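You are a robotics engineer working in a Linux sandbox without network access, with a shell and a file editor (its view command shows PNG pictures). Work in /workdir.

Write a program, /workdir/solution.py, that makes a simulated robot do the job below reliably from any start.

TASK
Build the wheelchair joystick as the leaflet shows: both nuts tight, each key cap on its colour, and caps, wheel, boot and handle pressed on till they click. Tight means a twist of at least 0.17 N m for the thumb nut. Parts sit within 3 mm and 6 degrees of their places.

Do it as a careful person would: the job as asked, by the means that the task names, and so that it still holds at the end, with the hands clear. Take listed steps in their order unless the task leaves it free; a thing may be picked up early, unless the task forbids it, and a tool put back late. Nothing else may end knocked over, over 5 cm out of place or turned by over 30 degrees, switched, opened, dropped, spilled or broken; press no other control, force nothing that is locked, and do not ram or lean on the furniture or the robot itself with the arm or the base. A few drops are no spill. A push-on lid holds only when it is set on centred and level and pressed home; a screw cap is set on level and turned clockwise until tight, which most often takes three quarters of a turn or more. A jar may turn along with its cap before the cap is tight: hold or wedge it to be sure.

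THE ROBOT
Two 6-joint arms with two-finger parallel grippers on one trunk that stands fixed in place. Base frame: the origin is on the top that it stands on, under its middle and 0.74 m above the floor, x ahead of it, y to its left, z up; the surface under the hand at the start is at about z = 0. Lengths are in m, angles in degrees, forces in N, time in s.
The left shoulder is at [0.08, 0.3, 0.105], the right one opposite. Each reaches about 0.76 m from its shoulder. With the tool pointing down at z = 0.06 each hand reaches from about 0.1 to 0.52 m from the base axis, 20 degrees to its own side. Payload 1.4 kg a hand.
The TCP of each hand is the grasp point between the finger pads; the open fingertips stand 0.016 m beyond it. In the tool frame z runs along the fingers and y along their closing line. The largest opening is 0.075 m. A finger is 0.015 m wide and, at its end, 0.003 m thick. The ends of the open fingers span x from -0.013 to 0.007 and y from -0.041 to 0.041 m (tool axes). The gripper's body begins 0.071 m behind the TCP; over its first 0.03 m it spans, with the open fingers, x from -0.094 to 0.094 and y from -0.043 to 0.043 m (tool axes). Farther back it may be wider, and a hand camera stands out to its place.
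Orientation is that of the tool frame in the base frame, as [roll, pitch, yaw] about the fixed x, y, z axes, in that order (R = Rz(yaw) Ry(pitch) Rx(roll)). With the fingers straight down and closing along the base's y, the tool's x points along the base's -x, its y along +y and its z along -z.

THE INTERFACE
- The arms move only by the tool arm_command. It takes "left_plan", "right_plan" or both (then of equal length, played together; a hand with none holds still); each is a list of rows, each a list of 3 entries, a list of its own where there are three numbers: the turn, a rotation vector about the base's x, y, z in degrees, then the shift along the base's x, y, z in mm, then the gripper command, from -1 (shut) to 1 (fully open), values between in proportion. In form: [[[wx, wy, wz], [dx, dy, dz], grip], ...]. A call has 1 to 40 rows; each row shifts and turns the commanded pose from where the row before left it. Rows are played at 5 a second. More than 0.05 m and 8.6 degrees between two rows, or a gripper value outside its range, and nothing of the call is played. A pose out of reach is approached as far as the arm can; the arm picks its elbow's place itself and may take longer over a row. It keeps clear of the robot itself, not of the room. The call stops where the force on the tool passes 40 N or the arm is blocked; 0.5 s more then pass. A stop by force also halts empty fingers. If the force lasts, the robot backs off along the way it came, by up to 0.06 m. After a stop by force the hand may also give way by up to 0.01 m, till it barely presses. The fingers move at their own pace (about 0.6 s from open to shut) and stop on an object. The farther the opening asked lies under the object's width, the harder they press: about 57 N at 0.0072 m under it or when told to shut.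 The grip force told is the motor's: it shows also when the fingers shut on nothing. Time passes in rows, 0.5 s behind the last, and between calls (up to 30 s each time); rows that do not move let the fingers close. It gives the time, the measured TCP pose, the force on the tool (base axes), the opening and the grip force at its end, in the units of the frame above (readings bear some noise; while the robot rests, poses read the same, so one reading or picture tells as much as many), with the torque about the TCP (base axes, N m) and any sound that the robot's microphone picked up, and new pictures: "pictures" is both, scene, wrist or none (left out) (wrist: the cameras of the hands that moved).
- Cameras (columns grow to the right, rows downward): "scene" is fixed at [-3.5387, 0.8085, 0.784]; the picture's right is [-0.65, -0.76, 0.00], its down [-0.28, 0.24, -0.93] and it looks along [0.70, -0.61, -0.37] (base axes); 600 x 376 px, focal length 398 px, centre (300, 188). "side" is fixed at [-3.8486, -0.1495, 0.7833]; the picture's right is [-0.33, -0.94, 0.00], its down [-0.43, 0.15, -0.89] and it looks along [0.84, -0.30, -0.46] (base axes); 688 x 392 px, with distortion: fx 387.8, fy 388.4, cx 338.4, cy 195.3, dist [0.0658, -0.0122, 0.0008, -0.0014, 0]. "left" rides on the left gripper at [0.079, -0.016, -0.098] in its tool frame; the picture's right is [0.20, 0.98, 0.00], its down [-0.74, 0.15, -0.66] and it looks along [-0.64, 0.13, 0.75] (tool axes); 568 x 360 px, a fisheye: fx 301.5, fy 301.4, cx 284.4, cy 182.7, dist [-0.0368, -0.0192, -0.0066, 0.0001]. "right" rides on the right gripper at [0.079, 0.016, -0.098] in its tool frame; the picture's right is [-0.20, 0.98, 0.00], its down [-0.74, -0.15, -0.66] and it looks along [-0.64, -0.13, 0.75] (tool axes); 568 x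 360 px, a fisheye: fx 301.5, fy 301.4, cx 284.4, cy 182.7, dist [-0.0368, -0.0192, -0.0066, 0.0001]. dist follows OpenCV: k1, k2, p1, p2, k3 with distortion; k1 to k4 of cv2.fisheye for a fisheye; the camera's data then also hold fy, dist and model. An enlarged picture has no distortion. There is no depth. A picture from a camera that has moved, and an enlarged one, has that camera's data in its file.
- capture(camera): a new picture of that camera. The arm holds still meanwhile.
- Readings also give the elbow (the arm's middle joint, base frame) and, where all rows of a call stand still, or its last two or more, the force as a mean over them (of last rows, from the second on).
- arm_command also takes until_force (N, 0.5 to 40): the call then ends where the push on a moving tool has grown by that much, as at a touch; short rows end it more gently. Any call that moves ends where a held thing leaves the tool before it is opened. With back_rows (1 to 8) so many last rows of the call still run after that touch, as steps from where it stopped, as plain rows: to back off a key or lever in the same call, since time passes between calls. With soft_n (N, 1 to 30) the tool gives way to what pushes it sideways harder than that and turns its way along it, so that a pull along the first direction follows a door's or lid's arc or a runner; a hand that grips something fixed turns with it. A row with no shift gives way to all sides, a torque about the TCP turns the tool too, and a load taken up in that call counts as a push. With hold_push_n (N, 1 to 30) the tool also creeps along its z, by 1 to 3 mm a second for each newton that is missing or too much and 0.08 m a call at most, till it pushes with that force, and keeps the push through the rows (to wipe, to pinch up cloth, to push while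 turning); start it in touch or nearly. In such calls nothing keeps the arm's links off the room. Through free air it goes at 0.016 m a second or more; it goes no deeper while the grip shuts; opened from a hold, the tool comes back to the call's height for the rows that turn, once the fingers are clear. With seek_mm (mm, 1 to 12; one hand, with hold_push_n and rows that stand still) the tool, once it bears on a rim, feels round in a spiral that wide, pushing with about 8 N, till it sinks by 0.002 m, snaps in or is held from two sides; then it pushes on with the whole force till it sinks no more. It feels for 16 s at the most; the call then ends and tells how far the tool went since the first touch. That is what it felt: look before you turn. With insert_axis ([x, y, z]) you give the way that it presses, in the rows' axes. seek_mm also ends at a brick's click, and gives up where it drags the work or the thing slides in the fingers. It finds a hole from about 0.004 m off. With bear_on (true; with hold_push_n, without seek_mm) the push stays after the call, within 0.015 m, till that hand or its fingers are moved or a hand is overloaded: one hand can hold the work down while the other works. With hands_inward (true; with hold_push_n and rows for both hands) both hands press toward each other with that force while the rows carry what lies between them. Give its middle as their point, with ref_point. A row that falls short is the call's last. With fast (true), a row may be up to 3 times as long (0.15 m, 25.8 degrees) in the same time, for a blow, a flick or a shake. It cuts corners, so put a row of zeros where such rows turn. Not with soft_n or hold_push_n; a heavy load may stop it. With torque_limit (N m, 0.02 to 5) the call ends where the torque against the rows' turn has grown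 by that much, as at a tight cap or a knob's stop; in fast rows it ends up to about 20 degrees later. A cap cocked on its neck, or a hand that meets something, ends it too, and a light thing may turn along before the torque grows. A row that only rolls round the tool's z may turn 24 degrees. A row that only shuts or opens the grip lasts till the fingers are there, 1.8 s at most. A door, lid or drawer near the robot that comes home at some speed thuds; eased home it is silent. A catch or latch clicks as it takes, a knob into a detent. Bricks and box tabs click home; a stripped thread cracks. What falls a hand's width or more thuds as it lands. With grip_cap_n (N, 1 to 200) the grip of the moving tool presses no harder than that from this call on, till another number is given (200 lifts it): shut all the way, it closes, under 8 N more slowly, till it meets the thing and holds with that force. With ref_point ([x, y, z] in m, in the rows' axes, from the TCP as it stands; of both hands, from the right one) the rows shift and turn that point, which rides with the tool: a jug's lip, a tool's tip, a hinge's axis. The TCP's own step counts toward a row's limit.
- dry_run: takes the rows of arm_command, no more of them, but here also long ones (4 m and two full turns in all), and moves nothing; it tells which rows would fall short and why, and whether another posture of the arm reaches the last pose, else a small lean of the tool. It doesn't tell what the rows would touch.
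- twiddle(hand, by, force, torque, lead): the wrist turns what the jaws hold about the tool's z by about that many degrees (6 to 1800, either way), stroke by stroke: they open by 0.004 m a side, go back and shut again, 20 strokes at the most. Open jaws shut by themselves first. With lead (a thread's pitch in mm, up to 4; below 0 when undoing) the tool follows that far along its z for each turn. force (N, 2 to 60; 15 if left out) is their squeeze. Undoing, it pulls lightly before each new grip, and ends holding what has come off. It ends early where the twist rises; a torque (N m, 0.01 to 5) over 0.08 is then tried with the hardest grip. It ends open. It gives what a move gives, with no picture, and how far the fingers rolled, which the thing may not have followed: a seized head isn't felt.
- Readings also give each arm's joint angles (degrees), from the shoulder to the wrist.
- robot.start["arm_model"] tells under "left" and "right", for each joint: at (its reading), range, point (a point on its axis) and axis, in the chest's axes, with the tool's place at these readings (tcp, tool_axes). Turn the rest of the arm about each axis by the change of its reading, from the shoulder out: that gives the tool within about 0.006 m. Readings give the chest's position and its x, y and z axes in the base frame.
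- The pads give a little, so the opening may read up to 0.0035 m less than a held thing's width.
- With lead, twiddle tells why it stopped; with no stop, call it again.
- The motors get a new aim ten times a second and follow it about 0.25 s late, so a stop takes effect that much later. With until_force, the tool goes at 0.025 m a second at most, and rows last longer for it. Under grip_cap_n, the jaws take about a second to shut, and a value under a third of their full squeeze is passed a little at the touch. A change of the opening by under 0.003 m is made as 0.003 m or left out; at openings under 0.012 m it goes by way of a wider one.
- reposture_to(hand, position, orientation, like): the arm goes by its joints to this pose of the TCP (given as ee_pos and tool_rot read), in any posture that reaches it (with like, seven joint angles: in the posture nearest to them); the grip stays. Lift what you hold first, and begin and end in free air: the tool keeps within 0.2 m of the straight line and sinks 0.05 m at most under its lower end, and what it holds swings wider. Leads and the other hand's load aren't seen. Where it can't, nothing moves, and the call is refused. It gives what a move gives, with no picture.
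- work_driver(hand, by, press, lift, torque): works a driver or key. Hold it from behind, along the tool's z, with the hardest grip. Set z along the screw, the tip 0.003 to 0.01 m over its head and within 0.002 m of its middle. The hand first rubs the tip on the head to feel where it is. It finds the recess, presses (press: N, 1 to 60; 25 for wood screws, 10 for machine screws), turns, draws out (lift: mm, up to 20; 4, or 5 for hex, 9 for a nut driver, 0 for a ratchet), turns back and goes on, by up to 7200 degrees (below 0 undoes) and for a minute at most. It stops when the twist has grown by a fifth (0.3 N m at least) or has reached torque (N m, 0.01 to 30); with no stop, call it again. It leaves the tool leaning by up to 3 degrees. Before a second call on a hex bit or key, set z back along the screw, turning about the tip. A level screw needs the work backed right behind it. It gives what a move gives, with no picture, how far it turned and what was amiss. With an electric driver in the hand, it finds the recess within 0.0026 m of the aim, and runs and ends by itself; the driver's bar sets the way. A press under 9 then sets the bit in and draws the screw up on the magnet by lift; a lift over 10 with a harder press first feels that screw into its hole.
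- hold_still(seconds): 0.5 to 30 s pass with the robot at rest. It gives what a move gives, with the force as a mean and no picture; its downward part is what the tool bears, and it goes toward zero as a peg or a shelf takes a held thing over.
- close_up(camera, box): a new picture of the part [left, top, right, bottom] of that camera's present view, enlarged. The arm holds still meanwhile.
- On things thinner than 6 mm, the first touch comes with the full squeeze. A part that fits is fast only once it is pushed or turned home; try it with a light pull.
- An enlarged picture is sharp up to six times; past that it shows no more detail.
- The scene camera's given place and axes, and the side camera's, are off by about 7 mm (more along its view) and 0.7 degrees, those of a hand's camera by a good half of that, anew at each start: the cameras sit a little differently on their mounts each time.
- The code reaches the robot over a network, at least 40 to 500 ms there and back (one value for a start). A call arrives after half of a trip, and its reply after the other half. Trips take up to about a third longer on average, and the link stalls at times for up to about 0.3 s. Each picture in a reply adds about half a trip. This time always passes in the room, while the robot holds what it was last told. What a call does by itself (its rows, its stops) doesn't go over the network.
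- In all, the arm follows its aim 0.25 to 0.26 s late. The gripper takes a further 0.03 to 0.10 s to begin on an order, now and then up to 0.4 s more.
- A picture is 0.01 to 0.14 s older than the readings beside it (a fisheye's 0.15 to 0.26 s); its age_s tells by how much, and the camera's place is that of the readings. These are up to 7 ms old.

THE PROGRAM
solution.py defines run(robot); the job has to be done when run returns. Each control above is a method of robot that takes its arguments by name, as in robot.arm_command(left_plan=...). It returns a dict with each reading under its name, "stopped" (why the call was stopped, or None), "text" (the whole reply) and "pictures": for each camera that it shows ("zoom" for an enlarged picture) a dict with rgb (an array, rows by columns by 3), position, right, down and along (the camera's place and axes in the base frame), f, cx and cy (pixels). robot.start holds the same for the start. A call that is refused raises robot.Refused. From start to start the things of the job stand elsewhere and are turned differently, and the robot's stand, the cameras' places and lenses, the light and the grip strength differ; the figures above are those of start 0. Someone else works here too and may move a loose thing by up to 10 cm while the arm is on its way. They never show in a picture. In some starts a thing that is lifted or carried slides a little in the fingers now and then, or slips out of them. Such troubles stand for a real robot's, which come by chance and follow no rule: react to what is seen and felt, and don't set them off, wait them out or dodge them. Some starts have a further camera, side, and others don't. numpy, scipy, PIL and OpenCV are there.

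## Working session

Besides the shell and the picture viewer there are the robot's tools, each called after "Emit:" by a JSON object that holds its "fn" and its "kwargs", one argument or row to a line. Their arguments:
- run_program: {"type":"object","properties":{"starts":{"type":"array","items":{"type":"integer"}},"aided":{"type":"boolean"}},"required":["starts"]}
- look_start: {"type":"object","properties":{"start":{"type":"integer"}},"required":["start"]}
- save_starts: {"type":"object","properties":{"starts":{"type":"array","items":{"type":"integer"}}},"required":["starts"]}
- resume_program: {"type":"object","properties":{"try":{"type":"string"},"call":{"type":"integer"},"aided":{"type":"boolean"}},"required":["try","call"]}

Start 0 reads:
clock: 0.0
left_ee_pos: [0.3055, 0.2969, 0.1295]
left_tool_rot: [-179.7, -1.1, 180.0]
left_force: [-0.4, -1.1, -0.9]
left_wrist_torque: [-0.02, -0.02, 0.0]
left_width: 0.075
left_grasp_force: 0.1
left_joint angles: [0.4, 4.7, 0.0, 98.9, 77.5, 89.7, 0.4]
left_elbow: [0.1019, 0.2998, 0.368]
right_ee_pos: [0.3984, -0.2968, 0.119]
right_tool_rot: [179.8, -1.7, -179.9]
right_force: [0.8, -0.4, -0.6]
right_wrist_torque: [-0.02, -0.04, 0.01]
right_width: 0.075
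right_grasp_force: 0.1
right_joint angles: [0.4, 26.4, 0.0, 73.6, 81.7, 89.8, 0.3]
right_elbow: [0.1981, -0.2988, 0.3412]
chest position: [0.0, 0.0002, 0.1048]
chest axes: [[1.0, 0.0, 0.0], [0.0, 1.0, 0.0], [0.0, 0.0, 1.0]]
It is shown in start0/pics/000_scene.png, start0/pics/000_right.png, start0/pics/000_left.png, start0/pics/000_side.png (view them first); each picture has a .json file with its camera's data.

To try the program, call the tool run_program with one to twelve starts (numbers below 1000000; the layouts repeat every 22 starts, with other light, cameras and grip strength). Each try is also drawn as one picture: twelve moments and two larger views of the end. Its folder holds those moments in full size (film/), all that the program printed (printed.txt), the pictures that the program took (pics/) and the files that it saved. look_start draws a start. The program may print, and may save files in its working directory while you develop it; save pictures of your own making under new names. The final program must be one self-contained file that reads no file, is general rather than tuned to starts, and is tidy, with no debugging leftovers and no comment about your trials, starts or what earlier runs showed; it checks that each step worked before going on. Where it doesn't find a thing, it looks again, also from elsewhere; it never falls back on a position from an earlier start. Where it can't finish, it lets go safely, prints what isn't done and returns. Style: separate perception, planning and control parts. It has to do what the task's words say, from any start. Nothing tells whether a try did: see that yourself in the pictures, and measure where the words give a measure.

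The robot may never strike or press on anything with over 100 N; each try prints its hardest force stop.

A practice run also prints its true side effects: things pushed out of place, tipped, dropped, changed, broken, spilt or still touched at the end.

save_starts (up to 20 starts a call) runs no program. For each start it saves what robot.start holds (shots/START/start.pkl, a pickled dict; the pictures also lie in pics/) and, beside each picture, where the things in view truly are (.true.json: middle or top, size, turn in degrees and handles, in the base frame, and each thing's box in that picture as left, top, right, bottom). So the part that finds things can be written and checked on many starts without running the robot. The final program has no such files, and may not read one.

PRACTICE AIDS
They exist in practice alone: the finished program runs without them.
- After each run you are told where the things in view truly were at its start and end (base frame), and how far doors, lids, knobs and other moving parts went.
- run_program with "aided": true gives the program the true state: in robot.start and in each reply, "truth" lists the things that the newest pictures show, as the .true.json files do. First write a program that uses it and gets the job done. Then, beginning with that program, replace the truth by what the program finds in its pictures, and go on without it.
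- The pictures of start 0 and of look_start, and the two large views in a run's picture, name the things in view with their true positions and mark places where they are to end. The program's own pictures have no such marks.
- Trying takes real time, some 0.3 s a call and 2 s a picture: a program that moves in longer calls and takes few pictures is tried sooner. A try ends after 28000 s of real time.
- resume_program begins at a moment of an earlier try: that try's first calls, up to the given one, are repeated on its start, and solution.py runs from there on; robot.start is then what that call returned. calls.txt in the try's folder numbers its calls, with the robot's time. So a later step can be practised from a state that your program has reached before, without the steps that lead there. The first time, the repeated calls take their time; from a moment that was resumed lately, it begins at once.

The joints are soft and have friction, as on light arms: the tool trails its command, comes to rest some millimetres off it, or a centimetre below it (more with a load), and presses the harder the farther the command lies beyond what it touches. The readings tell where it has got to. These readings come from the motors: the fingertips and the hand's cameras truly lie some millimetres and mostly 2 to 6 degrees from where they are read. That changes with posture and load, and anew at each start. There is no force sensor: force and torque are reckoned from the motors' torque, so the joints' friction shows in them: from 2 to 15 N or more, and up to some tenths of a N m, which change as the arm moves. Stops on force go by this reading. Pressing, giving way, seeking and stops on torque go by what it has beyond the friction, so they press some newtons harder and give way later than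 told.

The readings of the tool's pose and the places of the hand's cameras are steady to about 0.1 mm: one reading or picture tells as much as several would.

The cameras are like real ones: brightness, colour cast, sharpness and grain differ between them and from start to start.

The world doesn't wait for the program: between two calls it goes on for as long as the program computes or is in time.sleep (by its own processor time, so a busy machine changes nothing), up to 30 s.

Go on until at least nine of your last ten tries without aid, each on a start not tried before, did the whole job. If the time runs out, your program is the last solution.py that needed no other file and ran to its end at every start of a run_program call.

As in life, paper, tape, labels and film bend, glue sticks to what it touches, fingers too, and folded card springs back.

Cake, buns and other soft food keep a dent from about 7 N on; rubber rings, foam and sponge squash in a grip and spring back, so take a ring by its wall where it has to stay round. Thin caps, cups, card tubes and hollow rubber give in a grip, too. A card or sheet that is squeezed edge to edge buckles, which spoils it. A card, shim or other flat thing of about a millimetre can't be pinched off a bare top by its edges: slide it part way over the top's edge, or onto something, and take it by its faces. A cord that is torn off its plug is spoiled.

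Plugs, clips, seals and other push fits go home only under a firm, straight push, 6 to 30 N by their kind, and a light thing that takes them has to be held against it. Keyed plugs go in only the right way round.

```bash
cd /workdir; ls -laR . | head -50; nproc; free -g; python3 -c "import cv2, numpy, scipy, PIL; print(cv2.__version__, numpy.__version__, scipy.__version__, PIL.__version__)"; python3 --version; pip list 2>/dev/null
```

```text
.:
total 16
drwxr-xr-x  4 agent agent 4096 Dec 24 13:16 .
drwxr-xr-x 22 root  root  4096 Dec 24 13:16 ..
drwxr-xr-x  2 agent agent 4096 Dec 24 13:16 pics
drwxr-xr-x  3 agent agent 4096 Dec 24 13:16 start0

./pics:
total 8
drwxr-xr-x 2 agent agent 4096 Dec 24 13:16 .
drwxr-xr-x 4 agent agent 4096 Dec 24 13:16 ..

./start0:
total 12
drwxr-xr-x 3 agent agent 4096 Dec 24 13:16 .
drwxr-xr-x 4 agent agent 4096 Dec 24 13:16 ..
drwxr-xr-x 2 agent agent 4096 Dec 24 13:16 pics

./start0/pics:
total 1172
drwxr-xr-x 2 agent agent   4096 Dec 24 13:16 .
drwxr-xr-x 3 agent agent   4096 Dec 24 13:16 ..
-rw-r--r-- 1 agent agent    274 Jan  1  1970 000_left.json
-rw-r--r-- 1 agent agent 259451 Jan  1  1970 000_left.png
-rw-r--r-- 1 agent agent    277 Jan  1  1970 000_right.json
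-rw-r--r-- 1 agent agent 250339 Jan  1  1970 000_right.png
-rw-r--r-- 1 agent agent    194 Jan  1  1970 000_scene.json
-rw-r--r-- 1 agent agent 333737 Jan  1  1970 000_scene.png
-rw-r--r-- 1 agent agent    278 Jan  1  1970 000_side.json
-rw-r--r-- 1 agent agent 321801 Jan  1  1970 000_side.png
2
               total        used        free      shared  buff/cache   available
Mem:               3           0           3           0           0           3
Swap:              0           0           0
4.12.0 2.3.5 1.16.1 12.3.0
Python 3.13.15
```

View /workdir/start0/pics/000_scene.png

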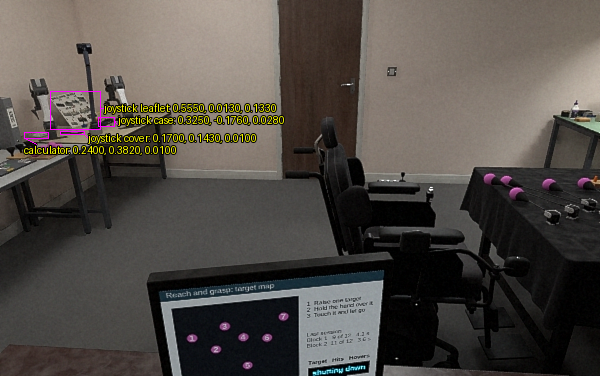

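View /workdir/start0/pics/000_right.png

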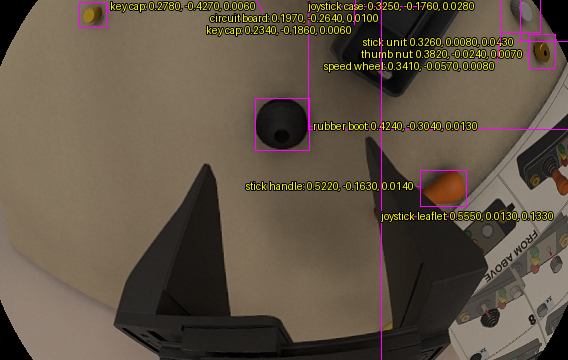

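View /workdir/start0/pics/000_left.png

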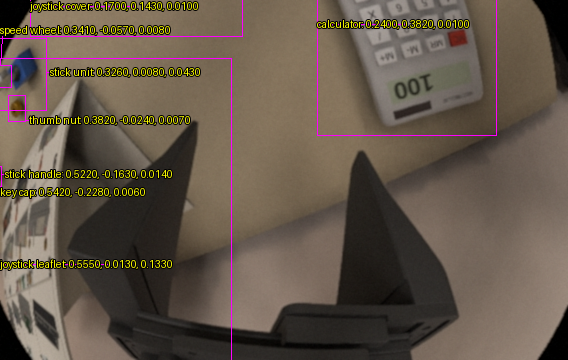

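View /workdir/start0/pics/000_side.png

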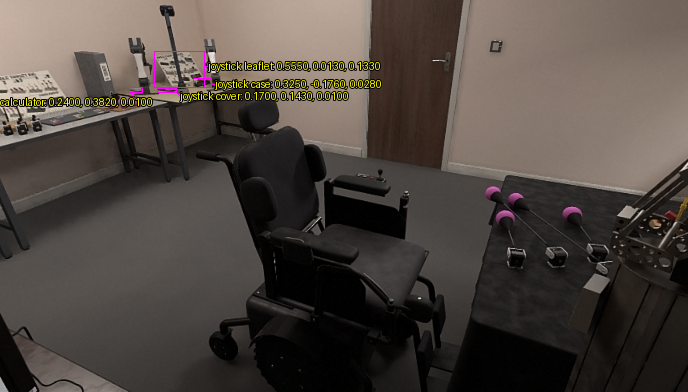

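Emit:
{"fn": "save_starts", "kwargs": {
  "starts": [0,1,2,3,4,5,6,7,8,9,10,11,12,13,14,15,16,17,18,19]
}}

```text
shots/0: start.pkl, pics/000_scene.true.json, pics/000_right.true.json, pics/000_left.true.json, pics/000_side.true.json
shots/1: start.pkl, pics/000_scene.true.json, pics/000_right.true.json, pics/000_left.true.json, pics/000_side.true.json
shots/2: start.pkl, pics/000_scene.true.json, pics/000_right.true.json, pics/000_left.true.json, pics/000_side.true.json
shots/3: start.pkl, pics/000_scene.true.json, pics/000_right.true.json, pics/000_left.true.json, pics/000_side.true.json
shots/4: start.pkl, pics/000_scene.true.json, pics/000_right.true.json, pics/000_left.true.json, pics/000_side.true.json
shots/5: start.pkl, pics/000_scene.true.json, pics/000_right.true.json, pics/000_left.true.json, pics/000_side.true.json
shots/6: start.pkl, pics/000_scene.true.json, pics/000_right.true.json, pics/000_left.true.json, pics/000_side.true.json
shots/7: start.pkl, pics/000_scene.true.json, pics/000_right.true.json, pics/000_left.true.json, pics/000_side.true.json
shots/8: start.pkl, pics/000_scene.true.json, pics/000_right.true.json, pics/000_left.true.json, pics/000_side.true.json
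shots/9: start.pkl, pics/000_scene.true.json, pics/000_right.true.json, pics/000_left.true.json, pics/000_side.true.json
shots/10: start.pkl, pics/000_scene.true.json, pics/000_right.true.json, pics/000_left.true.json, pics/000_side.true.json
shots/11: start.pkl, pics/000_scene.true.json, pics/000_right.true.json, pics/000_left.true.json, pics/000_side.true.json
shots/12: start.pkl, pics/000_scene.true.json, pics/000_right.true.json, pics/000_left.true.json, pics/000_side.true.json
shots/13: start.pkl, pics/000_scene.true.json, pics/000_right.true.json, pics/000_left.true.json, pics/000_side.true.json
shots/14: start.pkl, pics/000_scene.true.json, pics/000_right.true.json, pics/000_left.true.json, pics/000_side.true.json
shots/15: start.pkl, pics/000_scene.true.json, pics/000_right.true.json, pics/000_left.true.json, pics/000_side.true.json
shots/16: start.pkl, pics/000_scene.true.json, pics/000_right.true.json, pics/000_left.true.json, pics/000_side.true.json
shots/17: start.pkl, pics/000_scene.true.json, pics/000_right.true.json, pics/000_left.true.json, pics/000_side.true.json
shots/18: start.pkl, pics/000_scene.true.json, pics/000_right.true.json, pics/000_left.true.json, pics/000_side.true.json
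shots/19: start.pkl, pics/000_scene.true.json, pics/000_right.true.json, pics/000_left.true.json, pics/000_side.true.json
```

```bash
cd /workdir; cat start0/pics/*.json
```

```text
{"position": [0.2286, 0.2815, 0.2289], "right": [-0.2038, 0.979, -0.0037], "down": [0.7502, 0.1586, 0.642], "along": [0.6291, 0.128, -0.7667], "f": 301.5, "cx": 284.4, "cy": 182.7, "fy": 301.4, "dist": [-0.0368, -0.0192, -0.0066, 0.0001], "model": "fisheye", "age_s": 0.257}{"position": [0.323, -0.2812, 0.2188], "right": [0.2006, 0.9797, -0.004], "down": [0.7571, -0.1524, 0.6353], "along": [0.6218, -0.1304, -0.7723], "f": 301.5, "cx": 284.4, "cy": 182.7, "fy": 301.4, "dist": [-0.0368, -0.0192, -0.0066, 0.0001], "model": "fisheye", "age_s": 0.235}{"position": [-3.5387, 0.8085, 0.784], "right": [-0.654, -0.7565, 0.0], "down": [-0.2819, 0.2437, -0.928], "along": [0.702, -0.6069, -0.3726], "f": 398.5, "cx": 300.0, "cy": 188.0, "age_s": 0.1}{"position": [-3.8486, -0.1495, 0.7833], "right": [-0.3335, -0.9427, 0.0], "down": [-0.4317, 0.1527, -0.889], "along": [0.8381, -0.2965, -0.4579], "f": 387.8, "cx": 338.4, "cy": 195.3, "fy": 388.4, "dist": [0.0658, -0.0122, 0.0008, -0.0014, 0], "model": "radial", "age_s": 0.09}
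```

```bash
cd /workdir; ls -R shots/0; for f in shots/0/pics/*.true.json; do echo $f; cat $f; echo; done; python3 -c "
import pickle
d=pickle.load(open('shots/0/start.pkl','rb'))
for k,v in d.items():
    if k=='pictures':
        for c,p in v.items(): print(c,{a:(b.shape if hasattr(b,'shape') and a=='rgb' else b) for a,b in p.items()})
    else: print(k,repr(v))
"
```

```text
shots/0:
pics
start.pkl

shots/0/pics:
000_left.json
000_left.png
000_left.true.json
000_right.json
000_right.png
000_right.true.json
000_scene.json
000_scene.png
000_scene.true.json
000_side.json
000_side.png
000_side.true.json
shots/0/pics/000_left.true.json
{"time_s": 0.0, "things": [{"name": "joystick case", "centre": [0.325, -0.176, 0.028], "size": [0.18, 0.056, 0.055], "yaw": -42.0, "tilt": 0, "foot_top_z": [0.0, 0.055]}, {"name": "stick unit", "centre": [0.326, 0.008, 0.043], "size": [0.032, 0.032, 0.086], "yaw": -148.0, "tilt": 0, "foot_top_z": [0.0, 0.086], "box": [-19, 38, 46, 110]}, {"name": "circuit board", "centre": [0.197, -0.264, 0.01], "size": [0.058, 0.042, 0.02], "yaw": -77.0, "tilt": 0, "foot_top_z": [0.0, 0.02]}, {"name": "joystick cover", "centre": [0.17, 0.143, 0.01], "size": [0.18, 0.056, 0.019], "yaw": 47.0, "tilt": 0, "foot_top_z": [0.0, 0.019], "box": [30, -125, 242, 36]}, {"name": "thumb nut", "centre": [0.382, -0.024, 0.007], "size": [0.021, 0.022, 0.013], "yaw": 34.0, "tilt": 0, "foot_top_z": [0.0, 0.013], "box": [8, 95, 25, 121]}, {"name": "key cap", "centre": [0.542, -0.228, 0.006], "size": [0.014, 0.014, 0.012], "yaw": -103.0, "tilt": 0, "foot_top_z": [0.0, 0.012], "box": [-17, 170, -11, 180]}, {"name": "key cap", "centre": [0.278, -0.427, 0.006], "size": [0.014, 0.014, 0.012], "yaw": 45.0, "tilt": 0, "foot_top_z": [0.0, 0.012]}, {"name": "key cap", "centre": [0.234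, -0.186, 0.006], "size": [0.014, 0.014, 0.012], "yaw": -28.0, "tilt": 0, "foot_top_z": [0.0, 0.012]}, {"name": "speed wheel", "centre": [0.341, -0.057, 0.008], "size": [0.022, 0.022, 0.016], "yaw": -101.0, "tilt": 0, "foot_top_z": [0.0, 0.017], "box": [-7, 65, 11, 87]}, {"name": "rubber boot", "centre": [0.424, -0.304, 0.013], "size": [0.041, 0.041, 0.026], "yaw": 68.0, "tilt": 0, "foot_top_z": [0.0, 0.026]}, {"name": "stick handle", "centre": [0.522, -0.163, 0.014], "size": [0.032, 0.032, 0.05], "yaw": -64.0, "tilt": 79, "foot_top_z": [-0.006, 0.035], "box": [-12, 166, 1, 186]}, {"name": "calculator", "centre": [0.24, 0.382, 0.01], "size": [0.1, 0.145, 0.02], "yaw": -53.0, "tilt": 0, "foot_top_z": [0.0, 0.02], "box": [317, -84, 496, 135]}, {"name": "joystick leaflet", "centre": [0.555, 0.013, 0.133], "size": [0.42, 0.193, 0.265], "yaw": -47.0, "tilt": 0, "foot_top_z": [0.0, 0.265], "box": [-15, 58, 231, 468]}]}
shots/0/pics/000_right.true.json
{"time_s": 0.0, "things": [{"name": "joystick case", "centre": [0.325, -0.176, 0.028], "size": [0.18, 0.056, 0.055], "yaw": -42.0, "tilt": 0, "foot_top_z": [0.0, 0.055], "box": [308, -127, 568, 129]}, {"name": "stick unit", "centre": [0.326, 0.008, 0.043], "size": [0.032, 0.032, 0.086], "yaw": -148.0, "tilt": 0, "foot_top_z": [0.0, 0.086], "box": [520, -28, 568, 41]}, {"name": "circuit board", "centre": [0.197, -0.264, 0.01], "size": [0.058, 0.042, 0.02], "yaw": -77.0, "tilt": 0, "foot_top_z": [0.0, 0.02], "box": [210, -127, 314, -101]}, {"name": "joystick cover", "centre": [0.17, 0.143, 0.01], "size": [0.18, 0.056, 0.019], "yaw": 47.0, "tilt": 0, "foot_top_z": [0.0, 0.019]}, {"name": "thumb nut", "centre": [0.382, -0.024, 0.007], "size": [0.021, 0.022, 0.013], "yaw": 34.0, "tilt": 0, "foot_top_z": [0.0, 0.013], "box": [529, 34,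 555, 68]}, {"name": "key cap", "centre": [0.542, -0.228, 0.006], "size": [0.014, 0.014, 0.012], "yaw": -103.0, "tilt": 0, "foot_top_z": [0.0, 0.012]}, {"name": "key cap", "centre": [0.278, -0.427, 0.006], "size": [0.014, 0.014, 0.012], "yaw": 45.0, "tilt": 0, "foot_top_z": [0.0, 0.012], "box": [79, 2, 106, 27]}, {"name": "key cap", "centre": [0.234, -0.186, 0.006], "size": [0.014, 0.014, 0.012], "yaw": -28.0, "tilt": 0, "foot_top_z": [0.0, 0.012], "box": [358, -120, 394, -98]}, {"name": "speed wheel", "centre": [0.341, -0.057, 0.008], "size": [0.022, 0.022, 0.016], "yaw": -101.0, "tilt": 0, "foot_top_z": [0.0, 0.017], "box": [501, -12, 540, 32]}, {"name": "rubber boot", "centre": [0.424, -0.304, 0.013], "size": [0.041, 0.041, 0.026], "yaw": 68.0, "tilt": 0, "foot_top_z": [0.0, 0.026], "box": [255, 98, 309, 150]}, {"name": "stick handle", "centre": [0.522, -0.163, 0.014], "size": [0.032, 0.032, 0.05], "yaw": -64.0, "tilt": 79, "foot_top_z": [-0.006, 0.035], "box": [420, 170, 466, 206]}, {"name": "calculator", "centre": [0.24, 0.382, 0.01], "size": [0.1, 0.145, 0.02], "yaw": -53.0, "tilt": 0, "foot_top_z": [0.0, 0.02]}, {"name": "joystick leaflet", "centre": [0.555, 0.013, 0.133], "size": [0.42, 0.193, 0.265], "yaw": -47.0, "tilt": 0, "foot_top_z": [0.0, 0.265], "box": [381, -32, 571, 468]}]}
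shots/0/pics/000_scene.true.json
{"time_s": 0.0, "things": [{"name": "joystick case", "centre": [0.325, -0.176, 0.028], "size": [0.18, 0.056, 0.055], "yaw": -42.0, "tilt": 0, "foot_top_z": [0.0, 0.055], "box": [98, 117, 114, 126]}, {"name": "stick unit", "centre": [0.326, 0.008, 0.043], "size": [0.032, 0.032, 0.086], "yaw": -148.0, "tilt": 0, "foot_top_z": [0.0, 0.086]}, {"name": "circuit board", "centre": [0.197, -0.264, 0.01], "size": [0.058, 0.042, 0.02], "yaw": -77.0, "tilt": 0, "foot_top_z": [0.0, 0.02]}, {"name": "joystick cover", "centre": [0.17, 0.143, 0.01], "size": [0.18, 0.056, 0.019], "yaw": 47.0, "tilt": 0, "foot_top_z": [0.0, 0.019], "box": [60, 131, 84, 134]}, {"name": "thumb nut", "centre": [0.382, -0.024, 0.007], "size": [0.021, 0.022, 0.013], "yaw": 34.0, "tilt": 0, "foot_top_z": [0.0, 0.013]}, {"name": "key cap", "centre": [0.542, -0.228, 0.006], "size": [0.014, 0.014, 0.012], "yaw": -103.0, "tilt": 0, "foot_top_z": [0.0, 0.012]}, {"name": "key cap", "centre": [0.278, -0.427, 0.006], "size": [0.014, 0.014, 0.012], "yaw": 45.0, "tilt": 0, "foot_top_z": [0.0, 0.012]}, {"name": "key cap", "centre": [0.234, -0.186, 0.006], "size": [0.014, 0.014, 0.012], "yaw": -28.0, "tilt": 0, "foot_top_z": [0.0, 0.012]}, {"name": "speed wheel", "centre": [0.341, -0.057, 0.008], "size": [0.022, 0.022, 0.016], "yaw": -101.0, "tilt": 0, "foot_top_z": [0.0, 0.017]}, {"name": "rubber boot", "centre": [0.424, -0.304, 0.013], "size": [0.041, 0.041, 0.026], "yaw": 68.0, "tilt": 0, "foot_top_z": [0.0, 0.026]}, {"name": "stick handle", "centre": [0.522, -0.163, 0.014], "size": [0.032, 0.032, 0.05], "yaw": -64.0, "tilt": 79, "foot_top_z": [-0.006, 0.035]}, {"name": "calculator", "centre": [0.24, 0.382, 0.01], "size": [0.1, 0.145, 0.02], "yaw": -53.0, "tilt": 0, "foot_top_z": [0.0,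 0.02], "box": [24, 132, 48, 138]}, {"name": "joystick leaflet", "centre": [0.555, 0.013, 0.133], "size": [0.42, 0.193, 0.265], "yaw": -47.0, "tilt": 0, "foot_top_z": [0.0, 0.265], "box": [50, 91, 100, 129]}]}
shots/0/pics/000_side.true.json
{"time_s": 0.0, "things": [{"name": "joystick case", "centre": [0.325, -0.176, 0.028], "size": [0.18, 0.056, 0.055], "yaw": -42.0, "tilt": 0, "foot_top_z": [0.0, 0.055], "box": [193, 78, 211, 87]}, {"name": "stick unit", "centre": [0.326, 0.008, 0.043], "size": [0.032, 0.032, 0.086], "yaw": -148.0, "tilt": 0, "foot_top_z": [0.0, 0.086]}, {"name": "circuit board", "centre": [0.197, -0.264, 0.01], "size": [0.058, 0.042, 0.02], "yaw": -77.0, "tilt": 0, "foot_top_z": [0.0, 0.02]}, {"name": "joystick cover", "centre": [0.17, 0.143, 0.01], "size": [0.18, 0.056, 0.019], "yaw": 47.0, "tilt": 0, "foot_top_z": [0.0, 0.019], "box": [157, 88, 176, 92]}, {"name": "thumb nut", "centre": [0.382, -0.024, 0.007], "size": [0.021, 0.022, 0.013], "yaw": 34.0, "tilt": 0, "foot_top_z": [0.0, 0.013]}, {"name": "key cap", "centre": [0.542, -0.228, 0.006], "size": [0.014, 0.014, 0.012], "yaw": -103.0, "tilt": 0, "foot_top_z": [0.0, 0.012]}, {"name": "key cap", "centre": [0.278, -0.427, 0.006], "size": [0.014, 0.014, 0.012], "yaw": 45.0, "tilt": 0, "foot_top_z": [0.0, 0.012]}, {"name": "key cap", "centre": [0.234, -0.186, 0.006], "size": [0.014, 0.014, 0.012], "yaw": -28.0, "tilt": 0, "foot_top_z": [0.0, 0.012]}, {"name": "speed wheel", "centre": [0.341, -0.057, 0.008], "size": [0.022, 0.022, 0.016], "yaw": -101.0, "tilt": 0, "foot_top_z": [0.0, 0.017]}, {"name": "rubber boot", "centre": [0.424, -0.304, 0.013], "size": [0.041, 0.041, 0.026], "yaw": 68.0, "tilt": 0, "foot_top_z": [0.0, 0.026]}, {"name": "stick handle", "centre": [0.522, -0.163, 0.014], "size":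 [0.032, 0.032, 0.05], "yaw": -64.0, "tilt": 79, "foot_top_z": [-0.006, 0.035]}, {"name": "calculator", "centre": [0.24, 0.382, 0.01], "size": [0.1, 0.145, 0.02], "yaw": -53.0, "tilt": 0, "foot_top_z": [0.0, 0.02], "box": [129, 87, 142, 92]}, {"name": "joystick leaflet", "centre": [0.555, 0.013, 0.133], "size": [0.42, 0.193, 0.265], "yaw": -47.0, "tilt": 0, "foot_top_z": [0.0, 0.265], "box": [154, 51, 204, 87]}]}
stopped None
text 'clock: 0.0\nleft_ee_pos: [0.3055, 0.2969, 0.1295]\nleft_tool_rot: [-179.7, -1.1, 180.0]\nleft_force: [-0.4, -1.1, -0.9]\nleft_wrist_torque: [-0.02, -0.02, 0.0]\nleft_width: 0.075\nleft_grasp_force: 0.1\nleft_joint angles: [0.4, 4.7, 0.0, 98.9, 77.5, 89.7, 0.4]\nleft_elbow: [0.1019, 0.2998, 0.368]\nright_ee_pos: [0.3984, -0.2968, 0.119]\nright_tool_rot: [179.8, -1.7, -179.9]\nright_force: [0.8, -0.4, -0.6]\nright_wrist_torque: [-0.02, -0.04, 0.01]\nright_width: 0.075\nright_grasp_force: 0.1\nright_joint angles: [0.4, 26.4, 0.0, 73.6, 81.7, 89.8, 0.3]\nright_elbow: [0.1981, -0.2988, 0.3412]\nchest position: [0.0, 0.0002, 0.1048]\nchest axes: [[1.0, 0.0, 0.0], [0.0, 1.0, 0.0], [0.0, 0.0, 1.0]]'
clock 0.0
left_ee_pos [0.3055, 0.2969, 0.1295]
left_tool_rot [-179.7, -1.1, 180.0]
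left_force [-0.4, -1.1, -0.9]
left_wrist_torque [-0.02, -0.02, 0.0]
left_width 0.075
left_grasp_force 0.1
left_joint angles [0.4, 4.7, 0.0, 98.9, 77.5, 89.7, 0.4]
left_elbow [0.1019, 0.2998, 0.368]
right_ee_pos [0.3984, -0.2968, 0.119]
right_tool_rot [179.8, -1.7, -179.9]
right_force [0.8, -0.4, -0.6]
right_wrist_torque [-0.02, -0.04, 0.01]
right_width 0.075
right_grasp_force 0.1
right_joint angles [0.4, 26.4, 0.0, 73.6, 81.7, 89.8, 0.3]
right_elbow [0.1981, -0.2988, 0.3412]
chest position [0.0, 0.0002, 0.1048]
chest axes [[1.0, 0.0, 0.0], [0.0, 1.0, 0.0], [0.0, 0.0, 1.0]]
scene {'position': array([-3.5387,  0.8085,  0.784 ]), 'right': array([-0.654 , -0.7565,  0.    ]), 'down': array([-0.2819,  0.2437, -0.928 ]), 'along': array([ 0.702 , -0.6069, -0.3726]), 'f': 398.5, 'cx': 300.0, 'cy': 188.0, 'age_s': 0.1, 'rgb': (376, 600, 3)}
right {'position': array([ 0.323 , -0.2812,  0.2188]), 'right': array([ 0.2006,  0.9797, -0.004 ]), 'down': array([ 0.7571, -0.1524,  0.6353]), 'along': array([ 0.6218, -0.1304, -0.7723]), 'f': 301.5, 'cx': 284.4, 'cy': 182.7, 'fy': 301.4, 'dist': array([-0.0368, -0.0192, -0.0066,  0.0001]), 'model': 'fisheye', 'age_s': 0.235, 'rgb': (360, 568, 3)}
left {'position': array([0.2286, 0.2815, 0.2289]), 'right': array([-0.2038,  0.979 , -0.0037]), 'down': array([0.7502, 0.1586, 0.642 ]), 'along': array([ 0.6291,  0.128 , -0.7667]), 'f': 301.5, 'cx': 284.4, 'cy': 182.7, 'fy': 301.4, 'dist': array([-0.0368, -0.0192, -0.0066,  0.0001]), 'model': 'fisheye', 'age_s': 0.257, 'rgb': (360, 568, 3)}
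side {'position': array([-3.8486, -0.1495,  0.7833]), 'right': array([-0.3335, -0.9427,  0.    ]), 'down': array([-0.4317,  0.1527, -0.889 ]), 'along': array([ 0.8381, -0.2965, -0.4579]), 'f': 387.8, 'cx': 338.4, 'cy': 195.3, 'fy': 388.4, 'dist': array([ 0.0658, -0.0122,  0.0008, -0.0014,  0.    ]), 'model': 'radial', 'age_s': 0.09, 'rgb': (392, 688, 3)}
arm_model {'left': {'at': [0.43, 4.71, 0.0, 98.87, 77.5, 89.67, 0.38], 'range': [[-148.0, 173.0], [-88.0, 118.0], [0.0, 0.0], [2.0, 175.0], [-88.0, 88.0], [2.0, 178.0], [-118.0, 118.0]], 'point': [[0.06, 0.3, -0.0409], [0.08, 0.2998, 0.0], [0.08, 0.2998, 0.0], [0.1017, 0.2997, 0.2631], [0.3539, 0.2978, 0.264], [0.392, 0.2975, 0.1892], [0.3518, 0.2976, 0.1547]], 'axis': [[0.0, 0.0, -1.0], [0.0075, 1.0, 0.0], [0.0, 0.0, 0.0], [0.0075, 1.0, 0.0], [0.0075, 1.0, 0.0], [0.9998, -0.0075, -0.0188], [0.0188, 0.0055, 0.9998]], 'slides': [False, False, False, False, False, False, False], 'tcp': [0.3054, 0.2969, 0.0245], 'tool_axes': [[-0.9998, 0.0008, 0.0188], [0.0007, 1.0, -0.0056], [-0.0188, -0.0055, -0.9998]]}, 'right': {'at': [0.39, 26.44, 0.0, 73.58, 81.65, 89.77, 0.33], 'range': [[-148.0, 173.0], [-88.0, 118.0], [0.0, 0.0], [2.0, 175.0], [-88.0, 88.0], [2.0, 178.0], [-118.0, 118.0]], 'point': [[0.06, -0.3, -0.0409], [0.08, -0.2998, 0.0], [0.08, -0.2998, 0.0], [0.1975, -0.299, 0.2364], [0.4492, -0.2973, 0.2529], [0.4866, -0.2971, 0.1778], [0.446, -0.2972, 0.1437]], 'axis': [[0.0, 0.0, 1.0], [-0.0068, 1.0, 0.0], [0.0, 0.0, 0.0], [-0.0068, 1.0, 0.0], [-0.0068, 1.0, 0.0], [-0.9996, -0.0068, 0.029], [-0.0291, 0.0038, -0.9996]], 'slides': [False, False, False, False, False, False, False], 'tcp': [0.3983, -0.2968, 0.014], 'tool_axes': [[-0.9996, -0.0009, 0.029], [-0.0008, 1.0, 0.0038], [-0.0291, 0.0038, -0.9996]]}}
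```

Emit:
{"fn": "look_start", "kwargs": {
  "start": 1
}}

```text
clock: 0.0
left_ee_pos: [0.3969, 0.2967, 0.1126]
left_tool_rot: [-179.7, -1.3, 180.0]
left_force: [-0.1, 0.1, -0.7]
left_wrist_torque: [0.01, 0.01, 0.02]
left_width: 0.075
left_grasp_force: 0.1
left_joint angles: [0.4, 25.6, 0.0, 76.1, 79.5, 89.7, 0.3]
left_elbow: [0.194, 0.2988, 0.3431]
right_ee_pos: [0.398, -0.297, 0.1194]
right_tool_rot: [179.8, -1.7, -180.0]
right_force: [-0.4, 1.0, -1.0]
right_wrist_torque: [-0.01, 0.0, 0.0]
right_width: 0.075
right_grasp_force: 0.2
right_joint angles: [0.3, 26.4, 0.0, 73.5, 81.8, 89.8, 0.3]
right_elbow: [0.1969, -0.299, 0.3411]
chest position: [0.0001, 0.0001, 0.105]
chest axes: [[1.0, 0.0, 0.0], [0.0, 1.0, 0.0], [0.0, 0.0, 1.0]]
pictures: runs/002_start1/pics/000_scene.png, runs/002_start1/pics/000_right.png, runs/002_start1/pics/000_left.png, runs/002_start1/pics/000_side.png
```

```bash
cd /workdir; cat > /tmp/lay.py <<'E'
import json,glob,os
from PIL import Image, ImageDraw
import numpy as np
W=Image.new('RGB',(5*400,4*300),'white')
for s in range(20):
    t=json.load(open(f'shots/{s}/pics/000_left.true.json'))['things']
    im=Image.new('RGB',(400,300),'white'); d=ImageDraw.Draw(im)
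    P=lambda x,y:(200-y*300,280-x*300)
    print('START',s)
    for o in t:
        print('   ',o['name'],o['centre'],o['size'],o['yaw'],o['tilt'])
        c=np.array(o['centre'][:2]);a=np.radians(o['yaw']);sx,sy=o['size'][:2]
        R=np.array([[np.cos(a),-np.sin(a)],[np.sin(a),np.cos(a)]])
        pts=[P(*(c+R@np.array([i*sx/2,j*sy/2]))) for i,j in [(1,1),(1,-1),(-1,-1),(-1,1)]]
        d.polygon(pts,outline='black'); d.line([P(*c),P(*(c+R@np.array([sx/2,0])))],fill='red')
        d.text(P(*c),o['name'].split()[-1][:4],fill='blue')
    for y in (.3,-.3):
        p=P(.06,y); d.ellipse([p[0]-10,p[1]-10,p[0]+10,p[1]+10],outline='green')
    d.text((5,5),str(s),fill='red'); d.rectangle([0,0,399,299],outline='gray')
    W.paste(im,((s%5)*400,(s//5)*300))
W.save('/tmp/lay.png')
E
python3 /tmp/lay.py | head -120
```

```text
START 0
    joystick case [0.325, -0.176, 0.028] [0.18, 0.056, 0.055] -42.0 0
    stick unit [0.326, 0.008, 0.043] [0.032, 0.032, 0.086] -148.0 0
    circuit board [0.197, -0.264, 0.01] [0.058, 0.042, 0.02] -77.0 0
    joystick cover [0.17, 0.143, 0.01] [0.18, 0.056, 0.019] 47.0 0
    thumb nut [0.382, -0.024, 0.007] [0.021, 0.022, 0.013] 34.0 0
    key cap [0.542, -0.228, 0.006] [0.014, 0.014, 0.012] -103.0 0
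    key cap [0.278, -0.427, 0.006] [0.014, 0.014, 0.012] 45.0 0
    key cap [0.234, -0.186, 0.006] [0.014, 0.014, 0.012] -28.0 0
    speed wheel [0.341, -0.057, 0.008] [0.022, 0.022, 0.016] -101.0 0
    rubber boot [0.424, -0.304, 0.013] [0.041, 0.041, 0.026] 68.0 0
    stick handle [0.522, -0.163, 0.014] [0.032, 0.032, 0.05] -64.0 79
    calculator [0.24, 0.382, 0.01] [0.1, 0.145, 0.02] -53.0 0
    joystick leaflet [0.555, 0.013, 0.133] [0.42, 0.193, 0.265] -47.0 0
START 1
    joystick case [0.259, -0.133, 0.028] [0.18, 0.056, 0.055] 10.0 0
    stick unit [0.327, -0.038, 0.043] [0.032, 0.032, 0.086] 76.0 0
    circuit board [0.121, 0.031, 0.01] [0.058, 0.042, 0.02] 59.0 0
    joystick cover [0.291, 0.203, 0.01] [0.18, 0.056, 0.019] 178.0 0
    thumb nut [0.264, 0.093, 0.007] [0.021, 0.022, 0.013] 131.0 0
    thumb nut [0.382, -0.442, 0.007] [0.021, 0.022, 0.013] 5.0 0
    key cap [0.437, -0.317, 0.006] [0.014, 0.014, 0.012] -53.0 0
    key cap [0.353, 0.04, 0.006] [0.014, 0.014, 0.012] 94.0 0
    speed wheel [0.409, -0.112, 0.008] [0.022, 0.022, 0.016] 61.0 0
    stick handle [0.393, -0.028, 0.014] [0.032, 0.032, 0.05] -179.0 79
    calculator [0.64, 0.4, 0.01] [0.1, 0.145, 0.02] -98.0 0
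    joystick leaflet [0.599, 0.025, 0.133] [0.42, 0.193, 0.265] -94.0 0
    ruler [0.66, -0.47, 0.002] [0.312, 0.034, 0.003] -82.0 0
START 2
    joystick case [0.193, -0.2, 0.028] [0.18, 0.056, 0.055] 72.0 0
    stick unit [0.239, 0.143, 0.043] [0.032, 0.032, 0.086] 21.0 0
    circuit board [0.058, -0.117, 0.01] [0.058, 0.042, 0.02] -137.0 0
    joystick cover [0.25, -0.04, 0.01] [0.18, 0.056, 0.019] -44.0 0
    thumb nut [0.398, -0.272, 0.007] [0.021, 0.022, 0.013] -173.0 0
    thumb nut [0.315, -0.457, 0.007] [0.021, 0.022, 0.013] -131.0 0
    key cap [0.557, -0.36, 0.006] [0.014, 0.014, 0.012] -164.0 0
    key cap [0.409, -0.172, 0.006] [0.014, 0.014, 0.012] 176.0 0
    key cap [0.365, -0.144, 0.006] [0.014, 0.014, 0.012] 96.0 0
    speed wheel [0.316, -0.342, 0.008] [0.022, 0.022, 0.016] -131.0 0
    rubber boot [0.32, -0.256, 0.013] [0.041, 0.041, 0.026] -92.0 0
    stick handle [0.52, -0.294, 0.014] [0.032, 0.032, 0.05] -152.0 79
    calculator [0.24, 0.382, 0.01] [0.1, 0.145, 0.02] -53.0 0
    joystick leaflet [0.533, -0.003, 0.133] [0.42, 0.193, 0.265] -45.0 0
START 3
    joystick case [0.171, -0.207, 0.028] [0.18, 0.056, 0.055] -89.0 0
    stick unit [0.354, -0.334, 0.043] [0.032, 0.032, 0.086] -40.0 0
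    circuit board [0.28, -0.164, 0.01] [0.058, 0.042, 0.02] 127.0 0
    joystick cover [0.37, 0.092, 0.01] [0.18, 0.056, 0.019] -101.0 0
    thumb nut [0.312, -0.075, 0.007] [0.021, 0.022, 0.013] -149.0 0
    thumb nut [0.377, -0.391, 0.007] [0.021, 0.022, 0.013] -2.0 0
    key cap [0.379, -0.24, 0.006] [0.014, 0.014, 0.012] 95.0 0
    key cap [0.256, -0.259, 0.006] [0.014, 0.014, 0.012] -75.0 0
    speed wheel [0.355, -0.134, 0.008] [0.022, 0.022, 0.016] 124.0 0
    rubber boot [0.391, -0.072, 0.013] [0.041, 0.041, 0.026] -137.0 0
    joystick leaflet [0.563, -0.101, 0.133] [0.42, 0.193, 0.265] -90.0 0
    calculator [0.64, 0.3, 0.01] [0.1, 0.145, 0.02] -98.0 0
    ruler [0.66, -0.57, 0.002] [0.312, 0.034, 0.003] -82.0 0
    target ball [0.233, 0.692, 0.035] [0.058, 0.058, 0.058] -90.0 0
START 4
    joystick case [0.258, -0.181, 0.028] [0.18, 0.056, 0.055] 91.0 0
    stick unit [0.178, -0.142, 0.043] [0.032, 0.032, 0.086] -56.0 0
    circuit board [0.279, -0.02, 0.01] [0.058, 0.042, 0.02] 92.0 0
    joystick cover [0.401, 0.015, 0.01] [0.18, 0.056, 0.019] 116.0 0
    thumb nut [0.246, -0.617, 0.007] [0.021, 0.022, 0.013] -23.0 0
    thumb nut [0.409, -0.207, 0.007] [0.021, 0.022, 0.013] -67.0 0
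    key cap [0.442, -0.432, 0.006] [0.014, 0.014, 0.012] -169.0 0
    key cap [0.341, -0.216, 0.006] [0.014, 0.014, 0.012] 44.0 0
    key cap [0.214, -0.479, 0.006] [0.014, 0.014, 0.012] -132.0 0
    speed wheel [0.427, -0.387, 0.008] [0.022, 0.022, 0.016] -72.0 0
    rubber boot [0.369, -0.297, 0.013] [0.041, 0.041, 0.026] 28.0 0
    stick handle [0.135, -0.403, 0.014] [0.032, 0.032, 0.05] 13.0 79
    joystick leaflet [0.584, -0.163, 0.133] [0.42, 0.193, 0.265] -88.0 0
    calculator [0.64, 0.2, 0.01] [0.1, 0.145, 0.02] -98.0 0
    target ball [0.233, 0.592, 0.035] [0.058, 0.058, 0.058] -90.0 0
    cone holder [0.355, 0.69, 0.011] [0.22, 0.13, 0.022] -90.0 0
START 5
    joystick case [0.272, -0.135, 0.028] [0.18, 0.056, 0.055] 76.0 0
    stick unit [0.048, -0.077, 0.043] [0.032, 0.032, 0.086] -112.0 0
    joystick cover [0.191, -0.047, 0.01] [0.18, 0.056, 0.019] -138.0 0
    key cap [0.297, -0.296, 0.006] [0.014, 0.014, 0.012] 6.0 0
    key cap [0.472, -0.195, 0.006] [0.014, 0.014, 0.012] 82.0 0
    key cap [0.401, -0.24, 0.006] [0.014, 0.014, 0.012] -93.0 0
    speed wheel [0.244, -0.339, 0.008] [0.022, 0.022, 0.016] -26.0 0
    rubber boot [0.267, -0.396, 0.013] [0.041, 0.041, 0.026] -151.0 0
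    stick handle [0.442, -0.332, 0.014] [0.032, 0.032, 0.05] 103.0 79
    calculator [0.24, 0.382, 0.01] [0.1, 0.145, 0.02] -53.0 0
    joystick leaflet [0.461, 0.051, 0.133] [0.42, 0.193, 0.265] -58.0 0
START 6
    joystick case [0.373, -0.135, 0.028] [0.18, 0.056, 0.055] 44.0 0
    stick unit [0.347, -0.048, 0.043] [0.032, 0.032, 0.086] -36.0 0
    joystick cover [0.152, 0.062, 0.01] [0.18, 0.056, 0.019] -50.0 0
    thumb nut [0.61, -0.164, 0.007] [0.021, 0.022, 0.013] 178.0 0
    thumb nut [0.528, -0.459, 0.007] [0.021, 0.022, 0.013] -142.0 0
    key cap [0.484, -0.318, 0.006] [0.014, 0.014, 0.012] 90.0 0
    key cap [0.26, -0.439, 0.006] [0.014, 0.014, 0.012] 114.0 0
    speed wheel [0.37, -0.368, 0.008] [0.022, 0.022, 0.016] -106.0 0
    rubber boot [0.261, -0.248, 0.013] [0.041, 0.041, 0.026] 24.0 0
    stick handle [0.441, -0.163, 0.014] [0.032, 0.032, 0.05] 128.0 79
    calculator [0.24, 0.382, 0.01] [0.1, 0.145, 0.02] -53.0 0
    joystick leaflet [0.486, 0.078, 0.133] [0.42, 0.193, 0.265] -45.0 0
START 7
    joystick case [0.263, -0.191, 0.028] [0.18, 0.056, 0.055] -44.0 0
    stick unit [0.333, -0.138, 0.043] [0.032, 0.032, 0.086] 125.0 0
    circuit board [0.232, -0.366, 0.01] [0.058, 0.042, 0.02] -41.0 0
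    joystick cover [0.148, 0.028, 0.01] [0.18, 0.056, 0.019] 142.0 0
    thumb nut [0.269, -0.067, 0.007] [0.021, 0.022, 0.013] -107.0 0
    thumb nut [0.435, -0.204, 0.007] [0.021, 0.022, 0.013] 27.0 0
    key cap [0.327, -0.3, 0.006] [0.014, 0.014, 0.012] 16.0 0
    key cap [0.441, -0.331, 0.006] [0.014, 0.014, 0.012] 60.0 0
    key cap [0.39, -0.235, 0.006] [0.014, 0.014, 0.012] -57.0 0
    speed wheel [0.346, -0.358, 0.008] [0.022, 0.022, 0.016] -69.0 0
    rubber boot [0.63, -0.267, 0.013] [0.041, 0.041, 0.026] 127.0 0
    stick handle [0.425, -0.267, 0.014] [0.032, 0.032, 0.05] 57.0 79
    calculator [0.24, 0.382, 0.01] [0.1, 0.145, 0.02] -53.0 0
    joystick leaflet [0.456, 0.076, 0.133] [0.42, 0.193, 0.265] -41.0 0
START 8
    joystick case [0.19, -0.096, 0.028] [0.18, 0.056, 0.055] 11.0 0
    stick unit [0.379, -0.319, 0.043] [0.032, 0.032, 0.086] 122.0 0
    joystick cover [0.356, 0.051, 0.01] [0.18, 0.056, 0.019] -82.0 0
    thumb nut [0.196, -0.388, 0.007] [0.021, 0.022, 0.013] -104.0 0Traceback (most recent call last):
  File "/tmp/lay.py", line 11, in <module>
    print('   ',o['name'],o['centre'],o['size'],o['yaw'],o['tilt'])
    ~~~~~^^^^^^^^^^^^^^^^^^^^^^^^^^^^^^^^^^^^^^^^^^^^^^^^^^^^^^^^^^
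BrokenPipeError: [Errno 32] Broken pipe
```

View /tmp/lay.png

```text
The path /tmp/lay.png does not exist. Please provide a valid path.
```

```bash
cd /workdir; cat > /tmp/lay.py <<'E'
import json,glob,os
from PIL import Image, ImageDraw
import numpy as np
W=Image.new('RGB',(5*400,4*300),'white')
for s in range(20):
    t={}
    for f in glob.glob(f'shots/{s}/pics/*.true.json'):
        for o in json.load(open(f))['things']: t[(o['name'],tuple(o['centre']))]=o
    t=list(t.values())
    im=Image.new('RGB',(400,300),'white'); d=ImageDraw.Draw(im)
    P=lambda x,y:(200-y*300,280-x*300)
    for o in t:
        c=np.array(o['centre'][:2]);a=np.radians(o['yaw']);sx,sy=o['size'][:2]
        R=np.array([[np.cos(a),-np.sin(a)],[np.sin(a),np.cos(a)]])
        pts=[P(*(c+R@np.array([i*sx/2,j*sy/2]))) for i,j in [(1,1),(1,-1),(-1,-1),(-1,1)]]
        d.polygon(pts,outline='black'); d.line([P(*c),P(*(c+R@np.array([sx/2,0])))],fill='red')
        d.text(P(*c),o['name'].split()[-1][:4],fill='blue')
    for y in (.3,-.3):
        p=P(.06,y); d.ellipse([p[0]-10,p[1]-10,p[0]+10,p[1]+10],outline='green')
    d.text((5,5),str(s),fill='red'); d.rectangle([0,0,399,299],outline='gray')
    W.paste(im,((s%5)*400,(s//5)*300))
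W.save('/tmp/lay.png')
E
python3 /tmp/lay.py
```

```text
(no output)
```

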